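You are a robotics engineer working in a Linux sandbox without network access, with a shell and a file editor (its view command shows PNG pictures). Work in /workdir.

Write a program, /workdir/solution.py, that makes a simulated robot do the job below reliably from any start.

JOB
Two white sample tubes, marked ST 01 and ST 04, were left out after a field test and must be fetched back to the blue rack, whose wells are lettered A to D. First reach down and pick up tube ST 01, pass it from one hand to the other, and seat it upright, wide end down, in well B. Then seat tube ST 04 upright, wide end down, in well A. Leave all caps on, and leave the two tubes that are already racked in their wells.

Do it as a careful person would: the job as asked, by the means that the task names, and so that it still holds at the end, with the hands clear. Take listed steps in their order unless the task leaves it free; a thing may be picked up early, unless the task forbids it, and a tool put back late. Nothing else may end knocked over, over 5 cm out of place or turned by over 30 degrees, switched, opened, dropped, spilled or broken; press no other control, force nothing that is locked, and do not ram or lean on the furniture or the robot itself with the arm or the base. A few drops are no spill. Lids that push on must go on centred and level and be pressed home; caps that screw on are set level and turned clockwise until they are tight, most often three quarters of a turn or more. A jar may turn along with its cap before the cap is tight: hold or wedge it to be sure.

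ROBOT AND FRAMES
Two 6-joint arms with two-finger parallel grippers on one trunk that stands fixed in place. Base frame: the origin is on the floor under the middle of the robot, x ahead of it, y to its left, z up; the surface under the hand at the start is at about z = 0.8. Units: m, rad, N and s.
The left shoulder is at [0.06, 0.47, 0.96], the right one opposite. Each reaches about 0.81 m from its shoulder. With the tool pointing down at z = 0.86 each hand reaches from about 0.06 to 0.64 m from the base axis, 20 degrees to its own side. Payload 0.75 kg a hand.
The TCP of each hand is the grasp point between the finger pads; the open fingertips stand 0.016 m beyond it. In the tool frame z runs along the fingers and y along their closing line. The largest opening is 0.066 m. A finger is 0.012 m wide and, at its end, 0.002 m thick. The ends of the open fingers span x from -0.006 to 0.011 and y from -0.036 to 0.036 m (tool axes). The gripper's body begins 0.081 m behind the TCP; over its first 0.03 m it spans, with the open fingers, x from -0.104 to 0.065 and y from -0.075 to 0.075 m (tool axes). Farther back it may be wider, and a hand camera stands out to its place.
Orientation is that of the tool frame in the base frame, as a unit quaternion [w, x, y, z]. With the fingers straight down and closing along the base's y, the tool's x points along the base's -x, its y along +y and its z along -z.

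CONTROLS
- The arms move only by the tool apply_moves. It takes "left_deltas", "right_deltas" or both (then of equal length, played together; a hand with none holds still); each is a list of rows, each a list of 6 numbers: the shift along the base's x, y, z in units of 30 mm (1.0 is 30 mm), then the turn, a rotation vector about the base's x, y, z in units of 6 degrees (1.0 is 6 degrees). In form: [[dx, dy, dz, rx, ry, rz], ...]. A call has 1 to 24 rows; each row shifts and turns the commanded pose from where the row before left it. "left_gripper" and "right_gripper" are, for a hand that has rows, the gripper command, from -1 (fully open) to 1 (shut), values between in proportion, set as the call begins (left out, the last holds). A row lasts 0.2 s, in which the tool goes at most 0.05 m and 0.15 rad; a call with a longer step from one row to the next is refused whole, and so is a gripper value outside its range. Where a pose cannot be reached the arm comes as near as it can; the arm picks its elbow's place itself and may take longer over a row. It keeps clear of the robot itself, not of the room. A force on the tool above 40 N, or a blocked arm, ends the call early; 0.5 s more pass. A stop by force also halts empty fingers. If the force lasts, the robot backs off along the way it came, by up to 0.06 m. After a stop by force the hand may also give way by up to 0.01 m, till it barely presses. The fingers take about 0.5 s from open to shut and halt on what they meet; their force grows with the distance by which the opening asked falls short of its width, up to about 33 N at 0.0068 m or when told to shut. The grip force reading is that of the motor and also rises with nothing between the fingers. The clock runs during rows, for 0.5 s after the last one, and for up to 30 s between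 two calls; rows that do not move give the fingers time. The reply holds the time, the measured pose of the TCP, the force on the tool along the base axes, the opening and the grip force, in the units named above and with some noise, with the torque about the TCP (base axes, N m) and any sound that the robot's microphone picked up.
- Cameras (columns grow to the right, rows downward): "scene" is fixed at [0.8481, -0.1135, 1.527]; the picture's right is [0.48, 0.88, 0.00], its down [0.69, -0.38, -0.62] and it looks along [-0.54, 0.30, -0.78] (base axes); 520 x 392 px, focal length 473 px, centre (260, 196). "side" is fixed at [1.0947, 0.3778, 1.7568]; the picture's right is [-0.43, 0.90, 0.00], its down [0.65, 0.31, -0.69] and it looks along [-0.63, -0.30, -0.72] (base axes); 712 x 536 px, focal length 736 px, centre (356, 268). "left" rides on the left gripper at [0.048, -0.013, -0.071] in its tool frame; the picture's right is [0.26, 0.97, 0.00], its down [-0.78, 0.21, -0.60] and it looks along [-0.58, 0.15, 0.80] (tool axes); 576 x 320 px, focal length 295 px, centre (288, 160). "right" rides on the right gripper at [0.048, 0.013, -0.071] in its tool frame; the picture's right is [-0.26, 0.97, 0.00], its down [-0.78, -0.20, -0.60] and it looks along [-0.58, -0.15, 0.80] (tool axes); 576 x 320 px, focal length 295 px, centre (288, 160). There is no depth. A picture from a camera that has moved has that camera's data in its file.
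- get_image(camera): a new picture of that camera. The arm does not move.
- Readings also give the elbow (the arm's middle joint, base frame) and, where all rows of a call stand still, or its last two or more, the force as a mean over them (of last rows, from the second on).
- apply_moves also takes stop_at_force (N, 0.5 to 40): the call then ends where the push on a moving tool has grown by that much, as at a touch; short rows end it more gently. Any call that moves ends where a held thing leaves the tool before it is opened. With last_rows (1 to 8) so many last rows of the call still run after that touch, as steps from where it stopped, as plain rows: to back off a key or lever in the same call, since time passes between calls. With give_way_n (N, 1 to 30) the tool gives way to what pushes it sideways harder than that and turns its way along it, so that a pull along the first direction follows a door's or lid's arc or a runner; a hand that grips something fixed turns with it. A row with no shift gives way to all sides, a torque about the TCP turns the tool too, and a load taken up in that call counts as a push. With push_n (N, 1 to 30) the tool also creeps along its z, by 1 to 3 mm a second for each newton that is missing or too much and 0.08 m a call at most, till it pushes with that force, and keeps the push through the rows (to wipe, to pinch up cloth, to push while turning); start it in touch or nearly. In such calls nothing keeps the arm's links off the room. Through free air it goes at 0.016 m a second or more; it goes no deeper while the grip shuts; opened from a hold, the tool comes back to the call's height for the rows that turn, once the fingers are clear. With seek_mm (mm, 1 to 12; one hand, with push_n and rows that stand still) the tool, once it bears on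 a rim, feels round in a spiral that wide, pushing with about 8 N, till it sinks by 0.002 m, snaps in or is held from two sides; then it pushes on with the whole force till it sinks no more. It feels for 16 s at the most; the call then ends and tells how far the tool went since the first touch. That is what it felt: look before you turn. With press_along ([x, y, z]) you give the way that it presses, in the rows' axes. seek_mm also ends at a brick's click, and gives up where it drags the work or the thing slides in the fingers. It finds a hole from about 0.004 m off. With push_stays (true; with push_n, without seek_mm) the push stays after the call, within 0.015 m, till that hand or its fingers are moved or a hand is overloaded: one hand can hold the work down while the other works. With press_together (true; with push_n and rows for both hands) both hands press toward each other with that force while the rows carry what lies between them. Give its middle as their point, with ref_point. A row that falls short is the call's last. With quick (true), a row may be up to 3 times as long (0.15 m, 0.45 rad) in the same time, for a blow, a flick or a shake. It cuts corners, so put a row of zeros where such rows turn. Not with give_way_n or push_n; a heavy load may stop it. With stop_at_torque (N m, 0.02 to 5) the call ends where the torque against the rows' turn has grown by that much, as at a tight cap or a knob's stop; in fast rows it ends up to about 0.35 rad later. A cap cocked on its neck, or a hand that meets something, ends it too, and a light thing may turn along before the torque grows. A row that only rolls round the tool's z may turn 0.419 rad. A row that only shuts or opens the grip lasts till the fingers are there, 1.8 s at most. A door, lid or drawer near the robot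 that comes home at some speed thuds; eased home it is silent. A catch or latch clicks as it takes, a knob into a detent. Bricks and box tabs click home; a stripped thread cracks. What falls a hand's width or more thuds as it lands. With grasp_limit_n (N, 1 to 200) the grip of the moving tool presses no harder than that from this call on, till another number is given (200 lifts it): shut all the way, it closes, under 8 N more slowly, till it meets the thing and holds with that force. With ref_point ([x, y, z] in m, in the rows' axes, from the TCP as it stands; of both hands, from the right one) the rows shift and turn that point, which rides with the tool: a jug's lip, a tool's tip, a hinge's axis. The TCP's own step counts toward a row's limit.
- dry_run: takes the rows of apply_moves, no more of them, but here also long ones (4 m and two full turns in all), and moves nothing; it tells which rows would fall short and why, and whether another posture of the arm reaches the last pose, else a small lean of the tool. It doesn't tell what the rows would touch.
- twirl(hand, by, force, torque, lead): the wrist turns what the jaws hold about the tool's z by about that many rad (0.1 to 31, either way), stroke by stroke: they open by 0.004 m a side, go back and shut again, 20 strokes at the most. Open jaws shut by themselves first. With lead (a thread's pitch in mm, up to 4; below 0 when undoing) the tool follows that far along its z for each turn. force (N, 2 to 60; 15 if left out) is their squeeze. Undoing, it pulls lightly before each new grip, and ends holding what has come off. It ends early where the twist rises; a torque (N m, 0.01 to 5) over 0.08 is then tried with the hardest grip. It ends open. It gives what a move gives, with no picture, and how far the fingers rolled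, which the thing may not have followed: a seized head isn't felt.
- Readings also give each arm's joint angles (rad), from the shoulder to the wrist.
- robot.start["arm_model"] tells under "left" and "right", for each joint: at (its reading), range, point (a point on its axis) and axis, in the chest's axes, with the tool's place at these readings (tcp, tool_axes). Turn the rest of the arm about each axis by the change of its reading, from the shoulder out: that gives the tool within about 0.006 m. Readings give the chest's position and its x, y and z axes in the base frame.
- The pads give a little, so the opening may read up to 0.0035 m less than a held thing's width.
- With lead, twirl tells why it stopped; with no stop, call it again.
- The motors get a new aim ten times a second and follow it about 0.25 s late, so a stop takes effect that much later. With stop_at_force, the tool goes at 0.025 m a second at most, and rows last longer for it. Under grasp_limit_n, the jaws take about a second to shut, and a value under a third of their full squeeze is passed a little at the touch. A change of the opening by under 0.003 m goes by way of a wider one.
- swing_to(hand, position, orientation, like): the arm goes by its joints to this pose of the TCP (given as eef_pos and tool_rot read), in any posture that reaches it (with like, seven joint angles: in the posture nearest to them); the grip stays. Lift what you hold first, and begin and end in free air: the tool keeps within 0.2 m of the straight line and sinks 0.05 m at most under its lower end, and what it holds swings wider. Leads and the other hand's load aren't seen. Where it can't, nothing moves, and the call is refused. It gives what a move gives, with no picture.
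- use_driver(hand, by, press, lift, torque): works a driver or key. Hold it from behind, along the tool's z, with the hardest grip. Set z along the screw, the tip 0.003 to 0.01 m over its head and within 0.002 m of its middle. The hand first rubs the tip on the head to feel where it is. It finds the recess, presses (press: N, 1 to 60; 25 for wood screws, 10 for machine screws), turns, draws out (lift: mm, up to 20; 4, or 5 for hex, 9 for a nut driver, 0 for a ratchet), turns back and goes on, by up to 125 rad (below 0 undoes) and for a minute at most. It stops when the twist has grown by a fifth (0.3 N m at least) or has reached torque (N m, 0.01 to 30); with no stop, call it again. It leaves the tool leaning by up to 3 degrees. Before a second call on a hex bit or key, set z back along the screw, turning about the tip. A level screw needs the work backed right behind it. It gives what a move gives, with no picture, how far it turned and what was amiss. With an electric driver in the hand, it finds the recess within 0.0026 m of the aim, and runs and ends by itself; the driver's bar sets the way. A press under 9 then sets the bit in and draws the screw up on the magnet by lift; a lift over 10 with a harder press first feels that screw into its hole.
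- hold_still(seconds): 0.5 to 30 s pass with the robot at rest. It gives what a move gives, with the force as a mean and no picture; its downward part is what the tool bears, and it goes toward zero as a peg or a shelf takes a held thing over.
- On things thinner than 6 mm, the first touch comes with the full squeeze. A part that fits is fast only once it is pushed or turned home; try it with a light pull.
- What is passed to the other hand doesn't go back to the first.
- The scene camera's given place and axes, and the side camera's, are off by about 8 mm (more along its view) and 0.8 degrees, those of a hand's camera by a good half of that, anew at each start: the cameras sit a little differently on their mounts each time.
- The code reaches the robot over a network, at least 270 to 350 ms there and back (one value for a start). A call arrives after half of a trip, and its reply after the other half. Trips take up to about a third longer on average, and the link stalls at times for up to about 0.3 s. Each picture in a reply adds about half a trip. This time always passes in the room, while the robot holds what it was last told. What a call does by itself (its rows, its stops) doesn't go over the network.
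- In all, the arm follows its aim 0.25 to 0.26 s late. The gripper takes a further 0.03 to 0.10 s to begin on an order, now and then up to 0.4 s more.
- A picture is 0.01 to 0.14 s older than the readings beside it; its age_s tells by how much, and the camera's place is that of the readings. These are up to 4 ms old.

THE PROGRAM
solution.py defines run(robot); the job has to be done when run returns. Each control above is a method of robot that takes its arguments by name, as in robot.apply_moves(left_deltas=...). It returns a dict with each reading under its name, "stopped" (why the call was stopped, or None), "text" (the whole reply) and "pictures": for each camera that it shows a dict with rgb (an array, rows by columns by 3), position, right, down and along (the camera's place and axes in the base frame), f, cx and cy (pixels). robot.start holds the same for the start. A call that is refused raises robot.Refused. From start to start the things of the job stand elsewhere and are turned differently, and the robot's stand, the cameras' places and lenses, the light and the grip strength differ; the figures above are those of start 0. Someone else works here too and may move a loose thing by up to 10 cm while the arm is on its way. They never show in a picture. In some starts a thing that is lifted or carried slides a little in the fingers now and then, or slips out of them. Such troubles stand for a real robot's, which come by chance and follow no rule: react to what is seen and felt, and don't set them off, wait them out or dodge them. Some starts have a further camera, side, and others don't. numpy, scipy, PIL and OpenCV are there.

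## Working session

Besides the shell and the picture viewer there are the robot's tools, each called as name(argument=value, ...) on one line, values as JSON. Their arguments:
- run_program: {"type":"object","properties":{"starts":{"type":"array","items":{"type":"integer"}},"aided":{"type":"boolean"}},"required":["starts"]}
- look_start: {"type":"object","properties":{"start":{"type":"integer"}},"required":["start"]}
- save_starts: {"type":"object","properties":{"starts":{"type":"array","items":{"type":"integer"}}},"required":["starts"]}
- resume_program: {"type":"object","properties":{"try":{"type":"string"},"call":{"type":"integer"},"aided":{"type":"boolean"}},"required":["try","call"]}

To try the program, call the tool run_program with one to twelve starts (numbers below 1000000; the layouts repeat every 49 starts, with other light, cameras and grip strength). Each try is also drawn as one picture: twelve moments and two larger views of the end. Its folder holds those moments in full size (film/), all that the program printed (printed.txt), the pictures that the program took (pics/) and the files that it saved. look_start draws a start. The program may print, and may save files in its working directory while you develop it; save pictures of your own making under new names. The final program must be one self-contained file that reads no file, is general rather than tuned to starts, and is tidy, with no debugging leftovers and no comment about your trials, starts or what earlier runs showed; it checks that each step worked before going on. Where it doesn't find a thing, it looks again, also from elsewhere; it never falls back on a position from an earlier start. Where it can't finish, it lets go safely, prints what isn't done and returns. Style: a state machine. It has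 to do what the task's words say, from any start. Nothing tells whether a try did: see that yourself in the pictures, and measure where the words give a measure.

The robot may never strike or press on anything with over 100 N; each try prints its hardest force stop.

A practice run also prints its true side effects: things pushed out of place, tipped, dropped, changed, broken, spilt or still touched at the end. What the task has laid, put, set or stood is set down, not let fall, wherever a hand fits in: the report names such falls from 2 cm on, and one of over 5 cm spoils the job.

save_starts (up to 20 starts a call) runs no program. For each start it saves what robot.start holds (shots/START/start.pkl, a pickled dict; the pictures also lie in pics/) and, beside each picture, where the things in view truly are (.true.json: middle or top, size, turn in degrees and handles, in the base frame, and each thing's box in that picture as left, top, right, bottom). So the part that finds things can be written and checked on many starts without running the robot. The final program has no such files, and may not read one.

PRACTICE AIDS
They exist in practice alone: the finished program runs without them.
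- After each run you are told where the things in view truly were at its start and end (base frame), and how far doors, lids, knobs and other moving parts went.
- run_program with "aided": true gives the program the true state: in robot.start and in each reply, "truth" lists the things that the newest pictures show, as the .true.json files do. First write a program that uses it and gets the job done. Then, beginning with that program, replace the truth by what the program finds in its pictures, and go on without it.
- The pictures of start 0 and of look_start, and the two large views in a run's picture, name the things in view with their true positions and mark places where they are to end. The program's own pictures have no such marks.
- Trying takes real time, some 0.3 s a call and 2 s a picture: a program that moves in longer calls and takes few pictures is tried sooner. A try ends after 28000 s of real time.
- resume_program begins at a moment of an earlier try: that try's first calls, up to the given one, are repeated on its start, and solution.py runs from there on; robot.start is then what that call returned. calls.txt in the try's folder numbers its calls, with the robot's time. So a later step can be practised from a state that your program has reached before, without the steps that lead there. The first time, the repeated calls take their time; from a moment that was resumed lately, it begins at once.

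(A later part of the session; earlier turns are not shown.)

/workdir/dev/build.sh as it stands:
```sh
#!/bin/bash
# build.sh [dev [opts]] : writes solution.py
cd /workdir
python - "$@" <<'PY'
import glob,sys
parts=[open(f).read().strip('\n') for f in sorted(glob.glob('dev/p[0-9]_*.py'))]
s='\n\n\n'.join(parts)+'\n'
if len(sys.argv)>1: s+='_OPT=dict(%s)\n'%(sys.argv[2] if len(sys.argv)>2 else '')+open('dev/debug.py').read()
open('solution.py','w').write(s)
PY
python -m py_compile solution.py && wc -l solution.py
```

```bash
cd /workdir; cat dev/p3_arm.py dev/p4_plan.py
```

```text
# ------------------------------------------------------------------------- arms

UPPER_ARM, CROOK = np.hypot(0.3, 0.06), np.arctan2(0.06, 0.3)
FOREARM, HAND_LENGTH = 0.3, 0.1997
LEVEL_TOOL = about(1, np.pi / 2)  # fingers along the base's x, camera underneath
JOINT_WEIGHTS = np.array([0.5, 0.45, 0.35, 0.12, 0.2, 0.08])
SHOULDER = np.eye(6)[1]
LEAD_LIMITS = np.array([[-0.7, -3.8, -1.8], [0.7, 0.5, 1.2]]) * DEG  # of waist, shoulder and elbow
FULL_OPENING, LEAST_HOLD = 0.066, 0.007
FINGER_SPHERES = np.array([
    (0.004, 0.001, 0.011, 0.005), (0.003, 0.003, 0.001, 0.008), (-0.003, 0.006, -0.013, 0.008),
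    (0.010, 0.006, -0.013, 0.008), (-0.005, 0.008, -0.028, 0.011), (0.012, 0.008, -0.028, 0.011),
    (-0.009, 0.012, -0.046, 0.014), (0.015, 0.012, -0.046, 0.014), (0.003, 0.014, -0.068, 0.022)])
PALM_SPHERES = np.vstack(
    [rod((x, -0.06, -0.098), (x, 0.06, -0.098), 0.021, 6) for x in (-0.008, 0.02, 0.048)]
    + [rod((-0.083, 0, -0.105), (-0.035, 0, -0.105), 0.031, 3), rod((0, 0, -0.13), (0, 0, -0.2), 0.042, 3)])


class Arm:
    """The kinematics of one arm; joint positions come singly or in rows."""

    def __init__(self, name, start):
        model = start["arm_model"][name]
        side = 1 if name == "right" else -1
        self.signs = np.array([side, 1, 1, side, 1, side])
        self.shoulder = np.add(start["chest position"], model["point"][1])
        self.limits = np.delete(model["range"], 2, 0).T + [[0.1], [-0.1]]

    def links(self, joints):
        """The elbow's place and the tool's pose."""
        waist, shoulder, elbow, twist, bend, roll = (joints * self.signs).T
        plane = about(2, waist)
        corner = self.shoulder + UPPER_ARM * (plane @ about(1, shoulder + CROOK))[..., 2]
        forearm = plane @ about(1, shoulder + elbow - np.pi / 2)
        axes = forearm @ about(0, twist) @ about(1, bend) @ about(0, roll) @ LEVEL_TOOL
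        return corner, Pose(corner + FOREARM * forearm[..., 0] + HAND_LENGTH * axes[..., 2], axes)

    def tool_at(self, joints):
        return self.links(joints)[1]

    def stretch(self, tools):
        return length(tools.at(-HAND_LENGTH) - self.shoulder)

    def solve(self, tools, near=np.zeros(6)):
        """Joint positions for a row of tool poses, the wrist nearest to near; NaN where out of reach."""
        wrist, stretch = tools.at(-HAND_LENGTH) - self.shoulder, self.stretch(tools)
        reachable = (stretch > 0.15) & (stretch < UPPER_ARM + FOREARM - 0.004)
        stretch = np.where(reachable, stretch, FOREARM)
        waist, rise = np.arctan2(wrist[:, 1], wrist[:, 0]), np.arctan2(wrist[:, 2], length(wrist[:, :2]))
        spread = UPPER_ARM ** 2 - FOREARM ** 2
        shoulder = np.pi / 2 - rise - np.arccos((stretch ** 2 + spread) / (2 * UPPER_ARM * stretch)) - CROOK
        slope = np.arccos((stretch ** 2 - spread) / (2 * FOREARM * stretch)) - rise
        rest = transposed(about(2, waist) @ about(1, slope)) @ tools.R @ LEVEL_TOOL.T
        options = self.signs * np.array([np.column_stack([
            waist, shoulder, slope + np.pi / 2 - shoulder, np.arctan2(s * rest[:, 1, 0], -s * rest[:, 2, 0]),
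            s * np.arccos(np.clip(rest[:, 0, 0], -1, 1)), np.arctan2(s * rest[:, 0, 1], s * rest[:, 0, 2])])
            for s in (1, -1)])
        allowed = reachable & ((options > self.limits[0]) & (options < self.limits[1])).all(2)
        best = np.where(allowed, np.abs(options - near)[..., 3:] @ [1, 0, 0.5], np.inf).argmin(0)
        return np.where(allowed.any(0)[:, None], options[best, np.arange(len(best))], np.nan)

    def refine(self, joints, goal, free_axis):
        """Joint positions near these that give the tool this pose. Where a straight wrist
        would have to spin round for it, the turn about the free axis is let go."""
        weights = np.eye(6)
        weights[3:, 3:] = 0.15 * (np.eye(3) - 0.9 * np.outer(free_axis, free_axis))
        start, damping = joints, 0.003 ** 2
        for _ in range(4):
            tool = self.tool_at(joints)
            slopes = weights @ tool.step_to(self.tool_at(joints + 1e-5 * np.eye(6))).T / 1e-5
            step = np.linalg.solve(slopes.T @ slopes + damping * np.eye(6),
                                   slopes.T @ weights @ tool.step_to(goal) + damping * (start - joints))
            joints = np.clip(joints + step * min(1, 0.4 / (np.abs(step).max() + 1e-9)), *self.limits)
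        return joints


class Hand(Arm):
    """An arm with its gripper and camera: what is read, what is believed, and how to move it."""

    def __init__(self, robot, name):
        super().__init__(name, robot.start)
        self.robot, self.name, self.other = robot, name, None
        self.error = Pose()  # the true tool frame, in the frame that the motors tell
        self.load = None     # the pose of a held tube in the tool frame
        self.update(robot.start)
        self.aim, self.aim_known = self.joints, False  # the joint positions that are commanded
        self.mount = self.stated_mount = self.read.inverse() @ View(robot.start["pictures"][name]).camera
        self.mount_support = 0
        self.open_view = self.view(robot.start["pictures"][name])

    def update(self, reply):
        w, x, y, z = reply[self.name + "_tool_rot"]
        self.read = Pose(reply[self.name + "_eef_pos"], Rotation.from_quat([x, y, z, w]).as_matrix())
        self.joints = np.delete(reply[self.name + "_joint angles"], 2)
        self.opening = reply[self.name + "_width"]

    @property
    def tool(self):
        return self.read @ self.error

    @property
    def held(self):
        return self.tool @ self.load

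    def correct(self, believed, true):
        """Learns the hand's error from a tube that truly is elsewhere than the hand took it to be."""
        self.error = self.read.inverse() @ lining_up(believed, true) @ self.tool

    def view(self, picture):
        """A picture of the hand's camera, placed by where it shows the fingers, and these masked."""
        view = View(picture)
        self.read = view.camera @ self.stated_mount.inverse()
        if self.mount_support < 0.85 and self.opening > FULL_OPENING - 0.003:
            fit = fit_fingers(view, self.read, self.opening)
            if fit.support > max(self.mount_support, 0.5):
                self.mount, self.mount_support = fit.pose.inverse() @ view.camera, fit.support
        view.camera = self.tool @ self.mount
        for side in (-1, 1):
            view.hide(self.tool.point(finger_corners(side, self.opening)), 3)
        return view

    # The room that the arm takes up.

    def spheres(self, joints, opening=None, loaded=True):
        finger = FINGER_SPHERES + [0, (opening or self.opening) / 2, 0, 0]
        parts = [finger, finger * [1, -1, 1, 1], PALM_SPHERES]
        if self.load and loaded:
            parts.append(placed(self.load, TUBE_SPHERES))
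        elbow, tool = self.links(joints)
        return np.concatenate([placed(tool @ self.error, np.vstack(parts)),
                               rod(tool.at(-HAND_LENGTH), elbow, 0.04, 8)[..., 1:, :]], -2)

    def clearance(self, joints, obstacles, opening=None, loaded=True):
        """For rows of joint positions: the least gap to the obstacles and to the table."""
        spheres = self.spheres(joints, opening, loaded)
        flat = spheres.reshape(-1, 4)
        gaps = np.minimum((cdist(flat[:, :3], obstacles[:, :3]) - obstacles[:, 3]).min(1), flat[:, 2] - TABLE_Z)
        return (gaps - flat[:, 3]).reshape(spheres.shape[:2]).min(1)

    def joints_for(self, tools, near=np.zeros(6)):
        """Joint positions that truly give this row of tool poses; NaN where out of reach."""
        joints = self.solve(tools, near)
        for i in np.nonzero(np.isfinite(joints[:, 0]))[0]:
            joints[i] = self.refine(joints[i], tools[i] @ self.error.inverse(), UP)
        return joints

    def route(self, goal, obstacles):
        """Corners of a path in joint space from here to the goal that keeps clear, or None."""
        ends = np.array([self.joints, goal])
        tools, end_gaps = self.tool_at(ends), self.clearance(ends, obstacles)

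        def is_clear(a, b, margin):
            path = np.linspace(a, b, int(np.abs(b - a) @ JOINT_WEIGHTS / 0.025) + 3)
            needed = end_gaps - 0.003 + 0.25 * cdist(self.tool_at(path).p, tools.p)
            return (self.clearance(path, obstacles) > np.minimum(needed.min(1), margin)).all()

        def ways_out(i):
            count = 40
            shifts = (np.outer(RANDOM.uniform(0, 0.25, count), UP) + RANDOM.normal(size=(count, 3)) * [0.04, 0.04, 0]
                      - np.outer(RANDOM.uniform(0, 0.1, count), tools[i].axis))
            corners = self.solve(tools[i].shifted(shifts), ends[i])
            return np.vstack([ends[i], corners[np.isfinite(corners[:, 0])]])

        for margin in (0.05, 0.035, 0.02):
            if is_clear(*ends, margin):
                return ends
            firsts, lasts = (np.array([c for c in ways_out(i) if is_clear(ends[i], c, margin)]) for i in (0, 1))
            firsts_w, lasts_w, ends_w = (joints * JOINT_WEIGHTS for joints in (firsts, lasts, ends))
            lengths = cdist(firsts_w, ends_w[:1]) + cdist(firsts_w, lasts_w) + cdist(ends_w[1:], lasts_w)
            order = np.argsort(lengths, axis=None)
            for i, j in zip(*np.unravel_index(np.r_[order[:60], order[60::8]], lengths.shape)):
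                if is_clear(firsts[i], lasts[j], margin):
                    return np.array([ends[0], firsts[i], lasts[j], goal])
        return None

    # Moving.

    def take_reply(self, reply):
        for hand in (self, self.other):
            hand.update(reply)
        if reply["stopped"] or "out of reach" in reply["text"]:
            self.aim, self.aim_known = self.joints, False
        for hand in (self, self.other):
            if hand.load and hand.opening < LEAST_HOLD:
                hand.load = None
                raise Setback(f"the tube has left the {hand.name} hand")
        if reply["stopped"]:
            raise Setback(f"the {self.name} arm was stopped: {reply['stopped']}")

    def command(self, rows, **options):
        self.take_reply(self.robot.apply_moves(**{self.name + "_deltas": np.round(rows, 4).tolist()}, **options))

    def play(self, aims):
        """Aims at these joint positions in turn, a row each, and comes to rest."""
        tools = self.tool_at(np.vstack([self.aim, aims, aims[-1]]))
        rows = tools[:-1].step_to(tools[1:]) / np.repeat([0.03, 6 * DEG], 3)
        self.aim = aims[-1]
        for part in np.array_split(rows, -(-len(rows) // 24)):
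            self.command(part)
            if not np.array_equal(self.aim, aims[-1]):
                break

    def shoulder_lead(self, joints, change):
        """By how much the shoulder's aim must lead for it to turn this way against its friction."""
        reach = length((self.tool_at(joints).p - self.shoulder)[:2])
        return -0.35 * DEG if change > 0 else -4.4 * DEG * reach

    def travel(self, corners):
        """Goes along a route: by rows where the wrist stays bent, else by the joints."""
        for a, b in zip(corners, corners[1:]):
            if np.abs(b - a).max() < 1e-6:
                continue
            aim = b + SHOULDER * self.shoulder_lead(b, b[1] - self.joints[1])
            tools = self.tool_at(np.linspace(self.aim, aim, 11))
            steps = 10 * tools[:-1].step_to(tools[1:])
            distance = length(steps[:, :3]).max()
            if self.aim_known and min(a[4] * np.sign(b[4]), abs(b[4])) > 20 * DEG:
                count = max(distance / (0.018 if self.load else 0.028), length(steps[:, 3:]).max() / 0.1,
                            np.abs(b - a).max() / 0.12)
                evenly = np.linspace(0, 1, int(1.2 * count) + 2)[1:]
                self.play(self.aim + np.outer(0.7 * evenly + 0.15 * (1 - np.cos(np.pi * evenly)), aim - self.aim))
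            else:
                for joints in np.linspace(self.aim, aim, int(distance / 0.15) + 2)[1:]:
                    self.swing(joints)
            if length(self.read.p - self.tool_at(b).p) > 0.035:
                raise Setback(f"the {self.name} arm did not arrive")

    def swing(self, joints):
        tool = self.tool_at(joints)
        x, y, z, w = Rotation.from_matrix(tool.R).as_quat().tolist()
        reply = self.robot.swing_to(hand=self.name, position=tool.p.tolist(), orientation=[w, x, y, z],
                                    like=np.insert(joints, 2, 0).tolist())
        self.aim, self.aim_known = joints, True
        self.take_reply(reply)

    def glide(self, goal, free_axis=UP, pace=0.01, across=0.004, along=0.004):
        """Goes straight to a true tool pose, and tells whether the tool, or the foot of its tube,
        has come within these misses across and along the free axis. It never pushes hard."""
        goal = goal @ self.error.inverse()
        marks = self.error.point([self.load.p, self.load.at(0.08)] if self.load else [(0, 0, 0), (0.08, 0, 0)])
        for attempt in range(7):
            step = self.read.step_to(goal)
            misses = goal.point(marks) - self.read.point(marks)
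            level = abs(step[:3] @ free_axis) < along
            if level and (length(np.cross(misses, free_axis)) < [across, across + 0.0012]).all():
                return True
            if attempt:
                step[3:] -= (step[3:] @ free_axis) * free_axis
                step[:3] -= level * (step[:3] @ free_axis) * free_axis
            start, path = self.tool_at(self.joints), [self.joints]
            count = int(max(length(step[:3]) / pace, length(step[3:]) / 0.05)) + 1
            for part in np.arange(1, count + 1) / count:
                path.append(self.refine(path[-1], start.nudged(part * step, start.p), free_axis))
            lead, change = self.aim - self.joints, path[-1][1] - path[0][1]
            if abs(change) > 0.2 * DEG:
                wanted = self.shoulder_lead(path[0], change)
                lead[1] = max(lead[1], wanted) if change > 0 else min(lead[1], wanted)
            if self.aim_known:
                lead[:3] = np.clip(lead[:3], *LEAD_LIMITS)
            self.play(np.array(path) + lead)
        if length(self.read.p - goal.p) > 0.015:
            raise Setback(f"the {self.name} hand did not get to its place")
        return False

    def open(self, opening=FULL_OPENING):
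        self.load = None
        self.command(np.zeros((3, 6)), **{self.name + "_gripper": 1 - 2 * opening / FULL_OPENING})

    def close(self):
        """Shuts the fingers, and tells whether they have met something as thick as a tube."""
        self.command(np.zeros((5, 6)), **{self.name + "_gripper": 1.0})
        return LEAST_HOLD < self.opening < 0.03

# ------------------------------------------------------------- choosing postures

GRIP_POINT = np.array([0.003, 0, -0.003])  # where a tube's axis passes between the pads
STAND_OFF = 0.085
RELEASE_OPENING = 0.04


def side_grip(height, pitch):
    """The tool, in a tube's frame, that holds it at this height with the fingers pitched down."""
    axes = about(1, pitch) @ LEVEL_TOOL
    return Pose(height * UP - axes @ GRIP_POINT, axes)


def side_grips(height_costs, pitches):
    """Grips, each with a cost, among those that keep the cap off the gripper's body."""
    return [(side_grip(height, pitch * DEG), cost + 0.015 * abs(pitch - 22))
            for (height, cost), pitch in itertools.product(height_costs.items(), pitches)
            if (TUBE_LENGTH - height) * np.sin(pitch * DEG) < 0.055]


def squared(grip):
    """The grip, turned about the tube so that the fingers close along the tube frame's y."""
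    return Pose(R=about(2, np.arctan2(grip.R[0, 1], grip.R[1, 1]))) @ grip


def backward(tools, tube):
    """The direction in which the hand draws away from a tube."""
    return unit(np.cross(tube.axis, tools.R[..., 1]))


def posture_costs(hand, tools, shifts, obstacles, opening=FULL_OPENING, loaded=False):
    """How awkward each of a row of tool poses is, together with these shifts of it."""
    joints = hand.solve(tools)
    postures = [joints] + [hand.solve(tools.shifted(shift), joints) for shift in shifts]
    stretch = np.array([hand.stretch(tools.shifted(shift)) for shift in [0, *shifts]])
    costs = (0.3 * np.abs(joints[:, 3]) + 0.1 * np.abs(joints[:, 5])
             + 0.5 * np.max([np.abs(other - joints)[:, 3] for other in postures], 0)
             + 25 * np.maximum(stretch.max(0) - 0.56, 0) + 10 * np.maximum(0.25 - stretch.min(0), 0))
    costs[np.isnan(costs)] = np.inf
    rows = np.isfinite(costs)
    if rows.any():
        gaps = np.min([hand.clearance(posture[rows], obstacles, opening, loaded) for posture in postures], 0)
        costs[rows] += np.where(gaps > 0.002, 1500 * np.maximum(0.05 - gaps, 0) ** 2, np.inf)
    return costs


def best_stance(hand, tube, grip, obstacles, opening=FULL_OPENING, rise=0.05):
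    """The best side from which to have a tube in this grip: its cost and the tool's pose."""
    x, y, _ = -tube.local(hand.shoulder)
    tools = tube @ Pose(R=about(2, np.arctan2(y, x) + np.arange(0, 360, 5) * DEG)) @ squared(grip)
    back = STAND_OFF * backward(tools, tube)
    costs = posture_costs(hand, tools, [back / 2, back, rise * UP], obstacles, opening)
    return costs.min(), tools[np.argmin(costs)]


def meeting_place(giver, taker_grip, obstacles, tubes):
    """The giver's tool pose for passing its tube on: low, roomy and easy for both arms."""
    taker, count = giver.other, 1500
    feet = RANDOM.uniform([0.28, -0.18, TABLE_Z + 0.04], [0.52, 0.18, TABLE_Z + 0.26], (count, 3))
    across = np.arctan2(*(taker.shoulder - giver.shoulder)[1::-1])
    headings = across + RANDOM.uniform(-40, 40, count) * DEG
    costs, tools = 4 * feet[:, 2], {}
    for hand, grip, heading in ((giver, squared(giver.load.inverse()), headings),
                                (taker, taker_grip, headings + np.pi + RANDOM.uniform(-35, 35, count) * DEG)):
        tools[hand] = Pose(feet, about(2, heading)) @ grip
        costs += posture_costs(hand, tools[hand], [STAND_OFF * backward(tools[hand], Pose())], obstacles,
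                               loaded=hand is giver)
    costs += 8 * np.maximum(0.15 - cdist(feet[:, :2], [tube.p[:2] for tube in tubes]).min(1), 0)
    if not np.isfinite(costs.min()):
        raise Setback("there is no room to pass the tube")
    return tools[giver][np.argmin(costs)]


def lookouts(hand, points, appeal, obstacles, blockers):
    """Joint positions, best first, from which the hand's camera sees these points.

    appeal rates a row of places for the camera; blockers are spheres that it cannot see through.
    """
    count, sample = 12000, hand.open_view
    axes = (about(2, RANDOM.uniform(-np.pi, np.pi, count)) @ about(1, RANDOM.uniform(35, 115, count) * DEG)
            @ about(0, RANDOM.normal(0, 20, count) * DEG) @ LEVEL_TOOL)
    aims = sample.rays(RANDOM.uniform([0.7, 0.35], [1.4, 1.3], (count, 2)) * sample.centre) @ sample.camera.R
    tools = Pose(points.mean(0), axes) @ hand.mount.shifted(-hand.mount.p) @ Pose(
        -aims * RANDOM.uniform(0.16, 0.42, (count, 1))) @ hand.mount.inverse()
    joints = hand.solve(tools)
    rows = np.isfinite(joints[:, 0]) & (tools.p[:, 2] > TABLE_Z + 0.17) & (tools.p[:, 0] > WORK_AREA[0, 0])
    joints, tools = joints[rows], tools[rows]
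    cameras = tools @ hand.mount
    pixels = sample.project(sample.camera.point(cameras.local(points).reshape(-1, 3)))
    in_view = np.mean([sample.sample(pixels + nudge)[1] for nudge in ((20, 0), (-20, 0), (0, 20), (0, -20))], 0)
    scores = (appeal(cameras.p) + 10 * in_view.reshape(len(joints), -1).mean(1)
              - 0.8 * length((joints - hand.joints) * JOINT_WEIGHTS) - 0.15 * np.abs(joints[:, [3, 5]]).sum(1)
              - 15 * np.maximum(hand.stretch(tools) - 0.56, 0) - 0.6 * ramp(0.4 - np.abs(joints[:, 4]), 0.2))
    best = np.argsort(-scores)[:250]
    if not len(best):
        return []
    sights = np.linspace(cameras.p[best, None], points, 16, axis=2)
    blocked = (cdist(sights.reshape(-1, 3), blockers[:, :3]) < blockers[:, 3] + 0.008).any(1)
    gaps = hand.clearance(joints[best], obstacles)
    scores = scores[best] - 4 * blocked.reshape(sights.shape[:3]).any(2).mean(1) - 60 * np.maximum(0.06 - gaps, 0)
    best = best[[i for i in np.argsort(-scores) if gaps[i] > 0.035][:4]]
    return hand.joints_for(tools[best])
```

```bash
cd /workdir; cat dev/p5_world.py
```

```text
# ------------------------------------------------------------------- the world

SIDES = about(2, np.arange(0, 360, 10) * DEG)[..., 0]
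TRUNK_SPHERES = rod((0, 0, 0.85), (0, 0, 1.5), 0.05, 12)


class Tube:
    """One of the two tubes that were left out."""

    def __init__(self, pose):
        self.resting, self.holder, self.name = pose, None, None
        self.votes = dict.fromkeys(DIGIT_STROKES, 0.0)
        self.sides_seen = np.zeros(len(SIDES), bool)

    @property
    def pose(self):
        return self.holder.held if self.holder else self.resting

    def sides_facing(self, eyes):
        """For each of a row of camera places, the sides of the tube on which it could read a label."""
        sights = self.pose.local(eyes) - LABEL_HEIGHT * UP
        return unit(sights * [1, 1, 0]) @ SIDES.T > np.cos(45 * DEG)

    def note_label(self, view, seen):
        reading = read_label(view, seen)
        if reading and reading[0]:
            self.votes[reading[0]] += reading[1]
        elif reading:
            self.sides_seen |= self.sides_facing(view.camera.p[None])[0]


class World:
    """What is known of the rack, the tubes and the cameras, and the ways to find out more."""

    def __init__(self, robot):
        self.robot = robot
        self.hands = left, right = Hand(robot, "left"), Hand(robot, "right")
        left.other, right.other = right, left
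        self.fixed = {name: View(picture).camera for name, picture in robot.start["pictures"].items()
                      if name not in ("left", "right")}
        self.rack, self.tubes = None, []

    def picture(self, camera):
        return self.robot.get_image(camera=camera)["pictures"][camera]

    def fixed_view(self, name):
        view = View(self.picture(name))
        view.camera = self.fixed[name]
        return view

    def hand_view(self, hand):
        return hand.view(self.picture(hand.name))

    # What is in the way.

    def standing_about(self, but=None):
        """The poses of the tubes that no hand holds."""
        racked = [well_pose(self.rack, letter) for letter in "CD"] if self.rack else []
        return racked + [tube.pose for tube in self.tubes if tube is not but and not tube.holder]

    def things(self, but=None):
        """Spheres that cover the robot's trunk, the rack and the tubes that no hand holds."""
        parts = [TRUNK_SPHERES] + [rod(hand.shoulder - 0.12 * UP, hand.shoulder, 0.075, 3) for hand in self.hands]
        parts += [placed(pose, TUBE_SPHERES) for pose in self.standing_about(but)]
        return np.vstack(parts + ([placed(self.rack, RACK_SPHERES)] if self.rack else []))

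    def obstacles(self, hand, but=None):
        """All that this hand has to keep clear of, except for one tube."""
        other = hand.other
        return np.vstack([self.things(but), rod(other.shoulder, other.links(other.joints)[0], 0.05, 6),
                          other.spheres(other.joints, loaded=not (but and but.holder))])

    def unblocked(self, view, target, owner=None, but=None):
        """The view, masked where an arm or a tube is in front of the target point."""
        parts = [hand.spheres(hand.joints, loaded=not (but and but.holder))
                 for hand in self.hands if hand is not owner]
        parts += [placed(pose, TUBE_SPHERES) for pose in self.standing_about(but)]
        return view.without(np.vstack(parts), target)

    # Going places.

    def go(self, hand, goals):
        """Takes the hand to the first of these joint positions to which there is a clear way."""
        for goal in goals:
            corners = hand.route(goal, self.obstacles(hand)) if np.isfinite(goal).all() else None
            if corners is not None:
                hand.travel(corners)
                return True
        return False

    def park(self, hand):
        """Takes the hand up and aside, near to its own shoulder."""
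        inward = -np.sign(hand.shoulder[1])
        tools = Pose(hand.shoulder + [[0.3, 0.08 * inward, 0.17], [0.28, 0, 0.22]],
                     about(2, 15 * DEG * inward) @ about(1, 60 * DEG) @ LEVEL_TOOL)
        return length(hand.tool.p - tools.p).min() < 0.04 or self.go(hand, hand.solve(tools))

    def look_at(self, hand, points, appeal, but=None, keep_off=np.zeros((0, 4))):
        """Takes the hand to where its camera has a good view of these points."""
        return self.go(hand, lookouts(hand, points, appeal, np.vstack([self.obstacles(hand), keep_off]),
                                      self.blockers(hand, but)))

    def blockers(self, hand, but):
        spheres = self.obstacles(hand, but)
        return spheres[spheres[:, 2] > TABLE_Z + 0.05]

    # The rack.

    def find_rack(self, views):
        """Looks for the rack anywhere in these views, and ties the fixed cameras among them to it."""
        def occupancy(view, rack):
            wells = [well_pose(rack, letter) for letter in WELL_Y]
            return tube_likeness(view, np.array([well.at(TUBE_MIDDLE) for well in wells]), np.tile(rack.axis, (4, 1)))

        fits = [(name, fit) for name, view in views.items() for fit in search_rack(view)]
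        if not fits:
            return False
        if self.rack:
            heading = self.rack.R[:, 0]
        else:
            heading = sum(fit.pose.R[:, 0] * (fit.found + 30 * occupancy(views[name], fit.pose) @ [-1, -1, 1, 1])
                          for name, fit in fits)
        fits = [(name, fit) for name, fit in fits if fit.pose.R[:, 0] @ heading > 0]
        if not fits:
            return False
        most = max(fit.found for _, fit in fits)
        leader = next(fit.pose for _, fit in fits if fit.found == most)
        fits = [(name, fit.pose) for name, fit in fits if length(fit.pose.p - leader.p) < 0.06]
        x, y, _ = np.mean([pose.p for _, pose in fits], 0)
        forward = np.mean([pose.R[:, 0] for _, pose in fits], 0)
        self.rack = Pose((x, y, TABLE_Z), about(2, np.arctan2(forward[1], forward[0])))
        for name, pose in fits:
            if name in self.fixed and self.tie_to_rack(views[name]):
                self.fixed[name] = views[name].camera
        return True

    def tie_to_rack(self, view, hand=None, shift=0.012, tilt=0.5 * DEG):
        """Corrects a view's camera, and the hand that bears it, by where it shows the rack."""
        fit = fit_rack(self.unblocked(view, self.rack.p, hand), self.rack, view.camera.p, shift, tilt)
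        if fit:
            view.camera = self.rack @ fit.pose.inverse() @ view.camera
            if hand:
                hand.error = hand.read.inverse() @ view.camera @ hand.mount.inverse()
        return fit

    # The tubes.

    def sight_tubes(self, view, unsure):
        """The standing tubes in a view, as pairs of a pose and a merit, but for those in C and D."""
        grid = np.mgrid[slice(*WORK_AREA[:, 0], 0.004), slice(*WORK_AREA[:, 1], 0.004)].reshape(2, -1).T
        middles = np.insert(grid, 2, TABLE_Z + TUBE_MIDDLE, 1) + RANDOM.normal(size=(len(grid), 1)) * unsure * UP
        axes = unit(UP + RANDOM.normal(size=middles.shape) * unsure * 3)
        fits = search_tubes(view, middles, axes, slack_of((0.01, 0.01, 0.003 + unsure), 0.7 * DEG + 3 * unsure), 7)
        return [(Pose((*fit.pose.at(TUBE_MIDDLE)[:2], TABLE_Z)), fit.merit) for fit in fits]

    def take_stock(self, sightings):
        """Matches sightings to the tubes; tells whether both are now accounted for."""
        taken = [well_pose(self.rack, letter).p for letter in "CD"]
        groups = []
        for pose, merit in sorted(sightings, key=lambda sighting: -sighting[1]):
            if length((pose.p - taken)[:, :2]).min() > 0.035:
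                near = [group for group in groups if length(group[0].at(TUBE_MIDDLE) - pose.at(TUBE_MIDDLE)) < 0.035]
                if near:
                    near[0][1] += merit
                else:
                    groups.append([pose, merit])
        free = [tube for tube in self.tubes if not tube.holder]
        wanted = len(free) if self.tubes else 2
        poses = [self.settled(pose) for pose, _ in sorted(groups, key=lambda group: -group[1])[:wanted]]
        if len(poses) < wanted:
            return False
        for tube in list(free):
            gaps = [length(pose.p - tube.pose.p) for pose in poses]
            if min(gaps) < 0.025:
                tube.resting = poses.pop(np.argmin(gaps))
                free.remove(tube)
        if len(poses) == 2:
            self.tubes = [Tube(pose) for pose in poses]
        elif poses:
            free[0].resting = poses[0]
            free[0].sides_seen[:] = False
        return True

    def settled(self, pose):
        """A tube that is seen upright over a well stands on the well's floor."""
        for well in (well_pose(self.rack, letter) for letter in "AB"):
            if pose.axis[2] > 0.99 and length((pose.p - well.p)[:2]) < 0.012:
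                return well
        return pose

    def spot(self, view, tube, shift, tilt, owner=None):
        """Where a view shows this tube, near its expected place; None if it does not."""
        middle = tube.pose.at(TUBE_MIDDLE)
        fit = track_tube([self.unblocked(view, middle, owner, tube)], tube.pose, shift, tilt)
        if not fit:
            return None
        sight = unit(fit.pose.at(TUBE_MIDDLE) - view.camera.p)
        for other in self.standing_about(tube):
            if length(fit.pose.p - other.p) < min(0.04, length(fit.pose.p - tube.pose.p)):
                return None
        return fit.pose

    def sight_with(self, hand, tube, shift, tilt):
        """Corrects a hand by where its own camera shows a tube that it does not hold."""
        view = self.hand_view(hand)
        seen = self.spot(view, tube, shift, tilt, hand)
        if seen:
            hand.correct(seen, tube.pose)
        return view, seen

    def read_labels(self, view, owner=None):
        for tube in self.tubes:
            distance = length(tube.pose.at(TUBE_MIDDLE) - view.camera.p)
            if view.look(tube.pose.at(LABEL_HEIGHT)[None])[1].all():
                seen = (self.spot(view, tube, 0.01 + 0.03 * distance, 3 * DEG, owner) if owner
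                        else self.spot(view, tube, 0.004, 0.5 * DEG))
                if seen:
                    tube.note_label(self.unblocked(view, seen.at(TUBE_MIDDLE), owner, tube), seen)

    def name_tubes(self):
        """Names both tubes once the labels read so far leave no doubt."""
        names = list(DIGIT_STROKES)
        first, second = (tube.votes[names[0]] - tube.votes[names[1]] for tube in self.tubes)
        if abs(first - second) >= 1:
            for tube, name in zip(self.tubes, names if first > second else names[::-1]):
                tube.name = name
        return self.tubes[0].name is not None

    def check_grip(self, hand):
        """Updates how far the tube has slid between the fingers, from the hand's own camera."""
        view = self.hand_view(hand)
        view.image[..., 3] = 1
        slide = slide_of(view, hand.held)
        if slide is not None:
            hand.load = hand.load @ Pose(slide * UP)

    def measure_at_well(self, hand, tube, well, shift, tilt):
        """Finds the tube relative to the rack, from two cameras that agree on it."""
        views = []
        for name in (hand.other.name, *self.fixed):
            owner = None if name in self.fixed else hand.other
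            view = self.hand_view(owner) if owner else self.fixed_view(name)
            if self.tie_to_rack(view, owner, *((0.012, 2.5 * DEG) if owner else (0.002, 0.1 * DEG))):
                view = self.unblocked(view, tube.pose.at(0.15), owner, tube)
                hide_near_wall(view, well)
                views.append(view)
            elif not owner and rack_likeness(view, Pose(self.rack.p[None], self.rack.R))[0] < 0.3:
                raise Setback("the rack has been moved")
            fit = len(views) > 1 and track_tube(views, tube.pose, shift, tilt)
            if fit and sum(shows_tube(view, fit.pose) for view in views) > 1:
                return fit.pose
        raise Setback("the tube cannot be made out at the rack")
```

```bash
cd /workdir; cat dev/p6_job.py; cat dev/debug.py
```

```text
# ---------------------------------------------------------------------- the job

ORDERS = {"ST 01": "B", "ST 04": "A"}
TO_BE_PASSED = "ST 01"
PITCHES = (8, 15, 22, 29, 36, 44)
GIVING_GRIPS = side_grips({0.1: 0}, PITCHES)
TAKING_GRIPS = side_grips({0.152: 0, 0.162: 1.2, 0.078: 1.2}, PITCHES[:4])
SEATING_GRIPS = side_grips({0.125: 0, 0.105: 0.2, 0.145: 0.2}, PITCHES)
MOST_SETBACKS = 14


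class State(enum.Enum):
    SURVEY = "find the rack and the tubes"
    IDENTIFY = "read the labels"
    CHOOSE = "choose the next tube and the hand for it"
    REACH = "reach for the tube"
    GRASP = "grasp the tube"
    LIFT = "lift the tube"
    PRESENT = "hold the tube out to the other hand"
    LET_GO = "leave the tube to the other hand"
    HOVER = "bring the tube over its well"
    ALIGN = "line the tube up with its well"
    LOWER = "lower the tube into its well"
    RELEASE = "release the tube"
    RECOVER = "recover from a setback"
    FINISH = "take the hands clear"
    GIVE_UP = "put down what is held"
    DONE = "done"


class Job:
    """The state machine: each state is a method that returns the next state."""

    def __init__(self, robot):
        self.world = World(robot)
        self.tube = self.hand = self.stance = None
        self.grips, self.must_pass, self.passed = [], False, False
        self.setbacks = 0

    def run(self):
        state = State.SURVEY
        while state is not State.DONE:
            try:
                state = getattr(self, state.name.lower())()
            except (Setback, self.world.robot.Refused) as setback:
                print(f"Could not {state.value}: {setback}")
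                self.setbacks += 1
                if state in (State.FINISH, State.GIVE_UP):
                    break
                state = State.RECOVER if self.setbacks < MOST_SETBACKS else State.GIVE_UP
        for line in self.left_undone() or ["Both tubes are seated in their wells."]:
            print(line)

    def left_undone(self):
        seated = [tube.name for tube in self.world.tubes if tube.name and self.is_seated(tube)]
        return ([f"Not done: {TO_BE_PASSED} has not been passed from hand to hand."] * (not self.passed)
                + [f"Not done: {name} is not seated in well {letter}."
                   for name, letter in ORDERS.items() if name not in seated])

    def well_of(self, tube):
        return well_pose(self.world.rack, ORDERS[tube.name])

    def is_seated(self, tube):
        well = self.well_of(tube)
        return not tube.holder and length(tube.pose.p - well.p) < 0.007 and tube.pose.axis @ well.axis > np.cos(4 * DEG)

    def survey(self):
        world = self.world
        views = {name: world.fixed_view(name) for name in world.fixed}
        if not world.find_rack(views):
            raise Setback("the rack is not to be seen")
        sightings = [sighting for view in views.values() for sighting in world.sight_tubes(view, 0)]
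        if not world.take_stock(sightings):
            raise Setback("a tube is not to be seen")
        if not world.tubes[0].name:
            for view in views.values():
                world.read_labels(view)
        return State.IDENTIFY

    def identify(self):
        world = self.world
        for hand in world.hands:
            if not world.name_tubes():
                world.read_labels(world.hand_view(hand), hand)
        for attempt in range(12):
            if world.name_tubes():
                return State.CHOOSE
            tube = min(world.tubes, key=lambda tube: tube.sides_seen.sum() + 8 * RANDOM.random())
            if tube.sides_seen.all():
                tube.sides_seen[:] = False
            middle = tube.pose.at(LABEL_HEIGHT)
            hands = sorted(world.hands, key=lambda hand: length(hand.shoulder - middle))
            hand = hands[attempt % 3 == 2 and length(hands[1].shoulder - middle) < 0.75]

            def appeal(eyes):
                steepness = np.abs(unit(eyes - middle) @ tube.pose.axis)
                return (0.25 * (tube.sides_facing(eyes) & ~tube.sides_seen).sum(1)
                        - 20 * np.maximum(length(eyes - middle) / np.sqrt(1 - steepness ** 2) - 0.4, 0))

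            if world.look_at(hand, tube.pose.at(np.linspace(0.05, 0.19, 5)), appeal, tube):
                world.read_labels(world.hand_view(hand), hand)
            else:
                world.park(hand.other)
        raise Setback("no label could be read")

    def seat_cost(self, hand, grip):
        return best_stance(hand, self.well_of(self.tube), grip, self.world.things(self.tube), RELEASE_OPENING, 0.07)[0]

    def choose(self):
        world = self.world
        waiting = [tube for name in ORDERS for tube in world.tubes if tube.name == name and not self.is_seated(tube)]
        if not waiting:
            return State.FINISH
        self.tube = tube = waiting[0]
        if tube.holder:
            return State.PRESENT if self.must_pass else State.HOVER
        plans = []
        for hand in world.hands:
            taking = min(cost + self.seat_cost(hand.other, grip) for grip, cost in TAKING_GRIPS)
            options = [(True, [(grip, cost + taking + 4) for grip, cost in GIVING_GRIPS])]
            if self.passed or tube.name != TO_BE_PASSED:
                options.append((False, [(grip, cost + self.seat_cost(hand, grip)) for grip, cost in SEATING_GRIPS]))
            plans += [(self.plan_grasp(hand, grips, world.things(tube))[0], hand, passing, grips)
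                      for passing, grips in options]
        cost, self.hand, self.must_pass, self.grips = min(plans, key=lambda plan: plan[0])
        if not np.isfinite(cost):
            raise Setback(f"{tube.name} is out of reach")
        if not world.park(self.hand.other):
            world.park(self.hand)
        return State.REACH

    def plan_grasp(self, hand, grips, obstacles):
        """The cost and the tool pose of the best grasp of the tube."""
        stances = [(cost, *best_stance(hand, self.tube.pose, grip, obstacles))
                   for grip, cost in grips if np.isfinite(cost)]
        return min(((cost + more, tool) for cost, more, tool in stances), key=lambda stance: stance[0],
                   default=(np.inf, None))

    def reach(self):
        world, hand, tube = self.world, self.hand, self.tube
        cost, self.stance = self.plan_grasp(hand, self.grips, world.obstacles(hand, tube))
        if not np.isfinite(cost):
            raise Setback("there is no room for the hand")
        ready = self.stance.shifted(STAND_OFF * backward(self.stance, tube.pose))
        if not tube.holder:
            overhead = ready.p + 0.19 * UP
            if not world.look_at(hand, tube.pose.at(np.linspace(0.02, 0.19, 5)),
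                                 lambda eyes: -12 * length(eyes - overhead), tube):
                raise Setback("there is no way to the tube")
            self.expect_in_place()
            if not world.sight_with(hand, tube, 0.018, 3 * DEG)[1]:
                raise Setback("the tube is not where it was")
        if not world.go(hand, hand.joints_for(Pose(ready.p[None], ready.R))):
            raise Setback("there is no way to the tube")
        return State.GRASP

    def expect_in_place(self):
        """Makes sure, with a fixed camera, that nobody has moved a tube."""
        world = self.world
        view = world.fixed_view(next(iter(world.fixed)))
        for tube in world.tubes:
            middle = tube.pose.at(TUBE_MIDDLE)
            in_sight = world.unblocked(view, middle, but=tube).look(tube.pose.at(np.linspace(0.05, 0.19, 8)))[1]
            if not tube.holder and in_sight.all():
                seen = world.spot(view, tube, 0.004, DEG)
                if not seen or length(seen.at(TUBE_MIDDLE) - middle) > 0.015:
                    raise Setback("a tube has been moved")

    def grasp(self):
        world, hand, tube = self.world, self.hand, self.tube
        back = backward(self.stance, tube.pose)
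        for gap, shift, tilt in ((0.035, 0.016, 3 * DEG), (0, 0.005, 1.5 * DEG), (0, 0.003, DEG)):
            if not world.sight_with(hand, tube, shift, tilt)[1]:
                raise Setback("the tube is not where it was")
            goal = self.stance.shifted(gap * back)
            hand.glide(goal, tube.pose.axis, across=0.004 if gap else 0.002)
        if not hand.close():
            raise Setback("the fingers have missed the tube")
        hand.load = hand.tool.inverse() @ tube.pose
        giver, tube.holder = tube.holder, hand
        return State.LET_GO if giver else State.LIFT

    def lift(self):
        self.hand.glide(self.hand.tool.shifted(0.05 * UP))
        self.world.check_grip(self.hand)
        return State.PRESENT if self.must_pass else State.HOVER

    def present(self):
        world, giver, tube = self.world, self.tube.holder, self.tube
        self.grips = [(grip, cost + self.seat_cost(giver.other, grip)) for grip, cost in TAKING_GRIPS]
        tool = meeting_place(giver, side_grip(0.152, 22 * DEG), world.things(), world.standing_about())
        if not world.go(giver, giver.joints_for(Pose(tool.p[None], tool.R))):
            raise Setback("there is no way to the other hand")
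        world.check_grip(giver)
        self.hand = giver.other
        return State.REACH

    def let_go(self):
        giver = self.hand.other
        giver.open()
        giver.glide(giver.tool.shifted(STAND_OFF * backward(giver.tool, self.tube.pose)))
        self.must_pass = False
        self.passed |= self.tube.name == TO_BE_PASSED
        self.world.check_grip(self.hand)
        return State.HOVER

    def hover(self):
        world, hand, tube, well = self.world, self.tube.holder, self.tube, self.well_of(self.tube)
        cost, seated = best_stance(hand, well, hand.load.inverse(), world.things(), RELEASE_OPENING, 0.07)
        if not np.isfinite(cost):
            raise Setback("the well is out of reach")
        nearest = min(world.standing_about(), key=lambda pose: length(pose.p - well.p))
        above = seated.shifted(0.075 * UP + 0.02 * unit((well.p - nearest.p) * [1, 1, 0]))
        goals = hand.joints_for(Pose(above.p[None], above.R))
        if not (world.go(hand, goals) or world.park(hand.other) and world.go(hand, goals)):
            raise Setback("there is no way to the well")
        fixed_sight = unit(next(iter(world.fixed.values())).p - well.p)

        def appeal(eyes):
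            sights = eyes - well.at(WELL_DEPTH)
            return (2 * ramp(angle_between(sights, fixed_sight), 60 * DEG) - 14 * length(sights)
                    - 3 * np.abs(unit(sights)[:, 2] - 0.65))

        rim = well.point(0.03 * SIDES[::9] + WELL_DEPTH * UP)
        points = np.vstack([rim, world.rack.point([[0, 0, WELL_RIM]]), well.at(np.array([0.05, 0.09, 0.13, 0.17]))])
        lowered = hand.spheres(hand.joints_for(Pose(seated.p[None], seated.R))[0])
        if not world.look_at(hand.other, points, appeal, tube, lowered):
            raise Setback("the other hand has no view of the well")
        return State.ALIGN

    def measure(self, shift, tilt):
        """Corrects the holding hand by what is seen; gives the tube's pose in its well's frame."""
        hand, well = self.tube.holder, self.well_of(self.tube)
        hand.correct(hand.held, self.world.measure_at_well(hand, self.tube, well, shift, tilt))
        return well.inverse() @ hand.held

    def steer(self, height, **options):
        """Moves the held tube upright onto its well's axis, its foot so high above the floor."""
        hand = self.tube.holder
        hand.glide(lining_up(hand.held, self.well_of(self.tube).shifted(height * UP)) @ hand.tool, **options)

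    def align(self):
        self.measure(0.016, 3 * DEG)
        self.steer(WELL_DEPTH + 0.022)
        self.measure(0.006, 1.5 * DEG)
        for attempt in range(6):
            self.steer(WELL_DEPTH + 0.007, across=0.0008, along=0.003)
            seen = self.measure(0.004, 1.5 * DEG)
            if length(seen.p[:2]) < 0.0013 + 0.0002 * attempt and angle_between(seen.axis, UP) < 2 * DEG:
                return State.LOWER
        raise Setback("the tube does not come to rest over the well")

    def lower(self):
        for height in (WELL_DEPTH + 0.001, WELL_DEPTH - 0.004, WELL_DEPTH - 0.01):
            self.steer(height, pace=0.003, across=0.0015, along=0.003)
        seen = self.measure(0.004, 1.5 * DEG)
        if seen.p[2] > WELL_DEPTH - 0.004 or length(seen.p[:2]) > 0.005:
            raise Setback("the tube has not gone into the well")
        for _ in range(3):
            self.steer(-0.001, pace=0.004, across=0.002, along=0.002)
            seen = self.measure(0.004, 1.5 * DEG)
            if seen.p[2] < 0.003:
                return State.RELEASE
        raise Setback("the tube does not reach the well's floor")

    def release(self):
        hand, tube, well = self.tube.holder, self.tube, self.well_of(self.tube)
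        tube.resting, tube.holder = tube.pose, None
        hand.open(RELEASE_OPENING)
        hand.glide(hand.tool.shifted(STAND_OFF * backward(hand.tool, well)))
        hand.open()
        tube.resting = self.world.measure_at_well(hand, tube, well, 0.004, 2 * DEG)
        if not self.is_seated(tube):
            raise Setback("the tube is not seated")
        return State.CHOOSE

    def recover(self):
        world = self.world
        for tube in world.tubes:
            if tube.holder and not tube.holder.load:
                tube.resting, tube.holder = tube.holder.tool.shifted([0, 0, -0.1]), None
        for hand in world.hands:
            if hand.load:
                hand.glide(hand.tool.shifted(0.04 * UP))
            else:
                hand.open()
                world.park(hand)
        return State.SURVEY

    def finish(self):
        for hand in self.world.hands:
            self.world.park(hand)
        return State.DONE

    def give_up(self):
        return State.DONE


def run(robot):
    Job(robot).run()


# ---- dev hooks (not part of the final program)
import pickle as _pk, time as _time, traceback as _tb
_LOG=open('log.txt','w'); _S=dict(truth=None,t=0,n=0,pics=0,job=None,k=0)
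def _log(*a): print('%6.1f #%d'%(_S['t'],_S['n']),*a,file=_LOG,flush=True)
def _mm(v): return np.round(np.asarray(v)*1000,1).tolist()
def _dg(v): return np.round(np.asarray(v)/DEG,1).tolist()
class _Proxy:
    def __init__(s,r):
        s.r=r; s.start=dict(r.start); s.Refused=r.Refused; _S['truth']=r.start.get('truth'); s.rec=open('replies.pkl','wb')
        if _OPT.get('noside'): s.start['pictures']={k:v for k,v in s.start['pictures'].items() if k!='side'}
        _pk.dump(s.start,s.rec)
    def __getattr__(s,name):
        def call(**kw):
            r=getattr(s.r,name)(**kw); _S['n']+=1; _S['t']=r.get('t',_S['t']); _pk.dump((name,kw,r),s.rec); s.rec.flush()
            if name=='get_image':
                _S['pics']+=1
                if r.get('truth'): _S['truth']=r['truth']; _S['truths'].append((_S['n'],r['truth']))
            for l in r.get('text','').split('\n'):
                if 'out of reach' in l or 'sound' in l or 'heard' in l: _log('TEXT',l)
            if r.get('stopped'): _log('STOPPED',r['stopped'])
            if 'sound' in r and r['sound']: _log('SOUND',r['sound'])
            return r
        return call
_S['truths']=[]
def _true_tubes():
    return [t for t in (_S['truth'] or []) if t['name']=='sample tube']
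def _wrap(cls,name,after):
    f=getattr(cls,name)
    def g(self,*a,**k):
        T=_time.process_time(); r=f(self,*a,**k); after(self,r,_time.process_time()-T,*a,**k); return r
    setattr(cls,name,g)
for _st in State:
    if _st is not State.DONE:
        def _mk(name):
            f=getattr(Job,name)
            def g(self):
                _log('==',name.upper(),self.hand and self.hand.name,self.tube and self.tube.name)
                try: return f(self)
                except Setback as e: _log('!! SETBACK',e); raise
            setattr(Job,name,g)
        _mk(_st.name.lower())
_tt=track_tube
def track_tube(views,expected,shift,tilt):
    f=_tt(views,expected,shift,tilt); _S['k']+=1
    _pk.dump(dict(views=[(v.image.astype(np.uint8),v.camera.p,v.camera.R,v.f,v.centre) for v in views],expected=(expected.p,expected.R),shift=shift,tilt=tilt,got=f and (f.pose.p,f.pose.R),truth=_S['truth']),open('trk%03d.pkl'%_S['k'],'wb'))
    _log('  track',_S['k'],f and ('like %.2f %d/%d'%(f.likeness,f.found,f.in_sight),_mm(f.pose.at(.125)-expected.at(.125)),_dg(f.pose.axis-expected.axis)))
    return f
_so=slide_of
def slide_of(v,p):
    r=_so(v,p); _S['k']+=1; _log('  slide',_S['k'],r)
    _pk.dump(dict(views=[(v.image.astype(np.uint8),v.camera.p,v.camera.R,v.f,v.centre)],expected=(p.p,p.R),got=r is not None and (p.at(r),p.R) or None,truth=_S['truth']),open('trk%03d.pkl'%_S['k'],'wb'))
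    return r
_rl=read_label
def read_label(v,p):
    r=_rl(v,p); _log('  label',np.round(p.p,2),r); return r
def _after_measure(self,r,T,hand,tube,well,*a):
    s=well.inverse()@r; tr=''; W=[t for t in _S['truth'] or [] if t['name']=='rack well '+ORDERS[tube.name]]
    if W and _true_tubes():
        w=np.array(W[0]['top']); t=min(_true_tubes(),key=lambda t:length(np.array(t['centre'])-w-s.at(.095))); tr=('TRUE c',_mm(np.array(t['centre'])-w-.095*UP),'tilt',t['tilt'],'ft',t['foot_top_z'])
    _log('  measure foot',_mm(s.p),'c',_mm(s.at(.095)-.095*UP),'tilt',_dg(s.axis[:2]),*tr)
_wrap(World,'measure_at_well',_after_measure)
_wrap(World,'tie_to_rack',lambda s,r,T,v,h=None,*a: _log('  tie',h and h.name,r and (r.found,r.in_sight,_mm(r.pose.p-s.rack.p))))
_wrap(World,'take_stock',lambda s,r,T,*a: _log('  stock',r,np.round(s.rack.p,3),[(t.name,np.round(t.pose.p,3).tolist(),np.round(t.pose.axis,2).tolist()) for t in s.tubes],[(t['centre'],t['tilt']) for t in _true_tubes() if t['centre'][2]<.9]))
_wrap(Hand,'correct',lambda s,r,T,*a: _log('  error',s.name,_mm(s.tool.p-s.read.p),_dg(turn_vector(s.error.R))))
_wrap(Hand,'route',lambda s,r,T,g,o: _log('  route',s.name,None if r is None else len(r),'cpu %.1f'%T,'q',_dg(g),'p',np.round(s.tool_at(g).p,3)))
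_wrap(Hand,'travel',lambda s,r,T,c: _log('  arrived',s.name,'miss',_mm(s.tool_at(c[-1]).p-s.read.p),'dq',_dg(c[-1]-s.joints)))
_wrap(Hand,'glide',lambda s,r,T,g,*a,**k: _log('  glided',s.name,r,'lead',_dg(s.aim-s.joints),'miss',_mm(g.p-s.tool.p),_dg(s.tool.step_to(g)[3:])))
_wrap(Hand,'close',lambda s,r,T: _log('  closed',s.name,s.opening))
def _grip(h):
    g=squared(h.load.inverse()); return 'h %.1f off %s pitch %.1f roll %.1f'%(g.p[2]*1000,_mm(g.p[:2]),np.arcsin(-g.R[2,2])/DEG,np.arcsin(g.R[2,1])/DEG)
_wrap(World,'check_grip',lambda s,r,T,h: _log('  grip',h.name,_grip(h),h.opening))
def run(robot):
    T=_time.time(); p=_Proxy(robot)
    try: Job(p).run()
    except Exception: _log(_tb.format_exc()); print(_tb.format_exc()[-600:])
    _log('END real %.0f cpu %.0f pics %d'%(_time.time()-T,_time.process_time(),_S['pics']))
```

```bash
cd /workdir; dev/build.sh dev
```

```text
1696 solution.py
```

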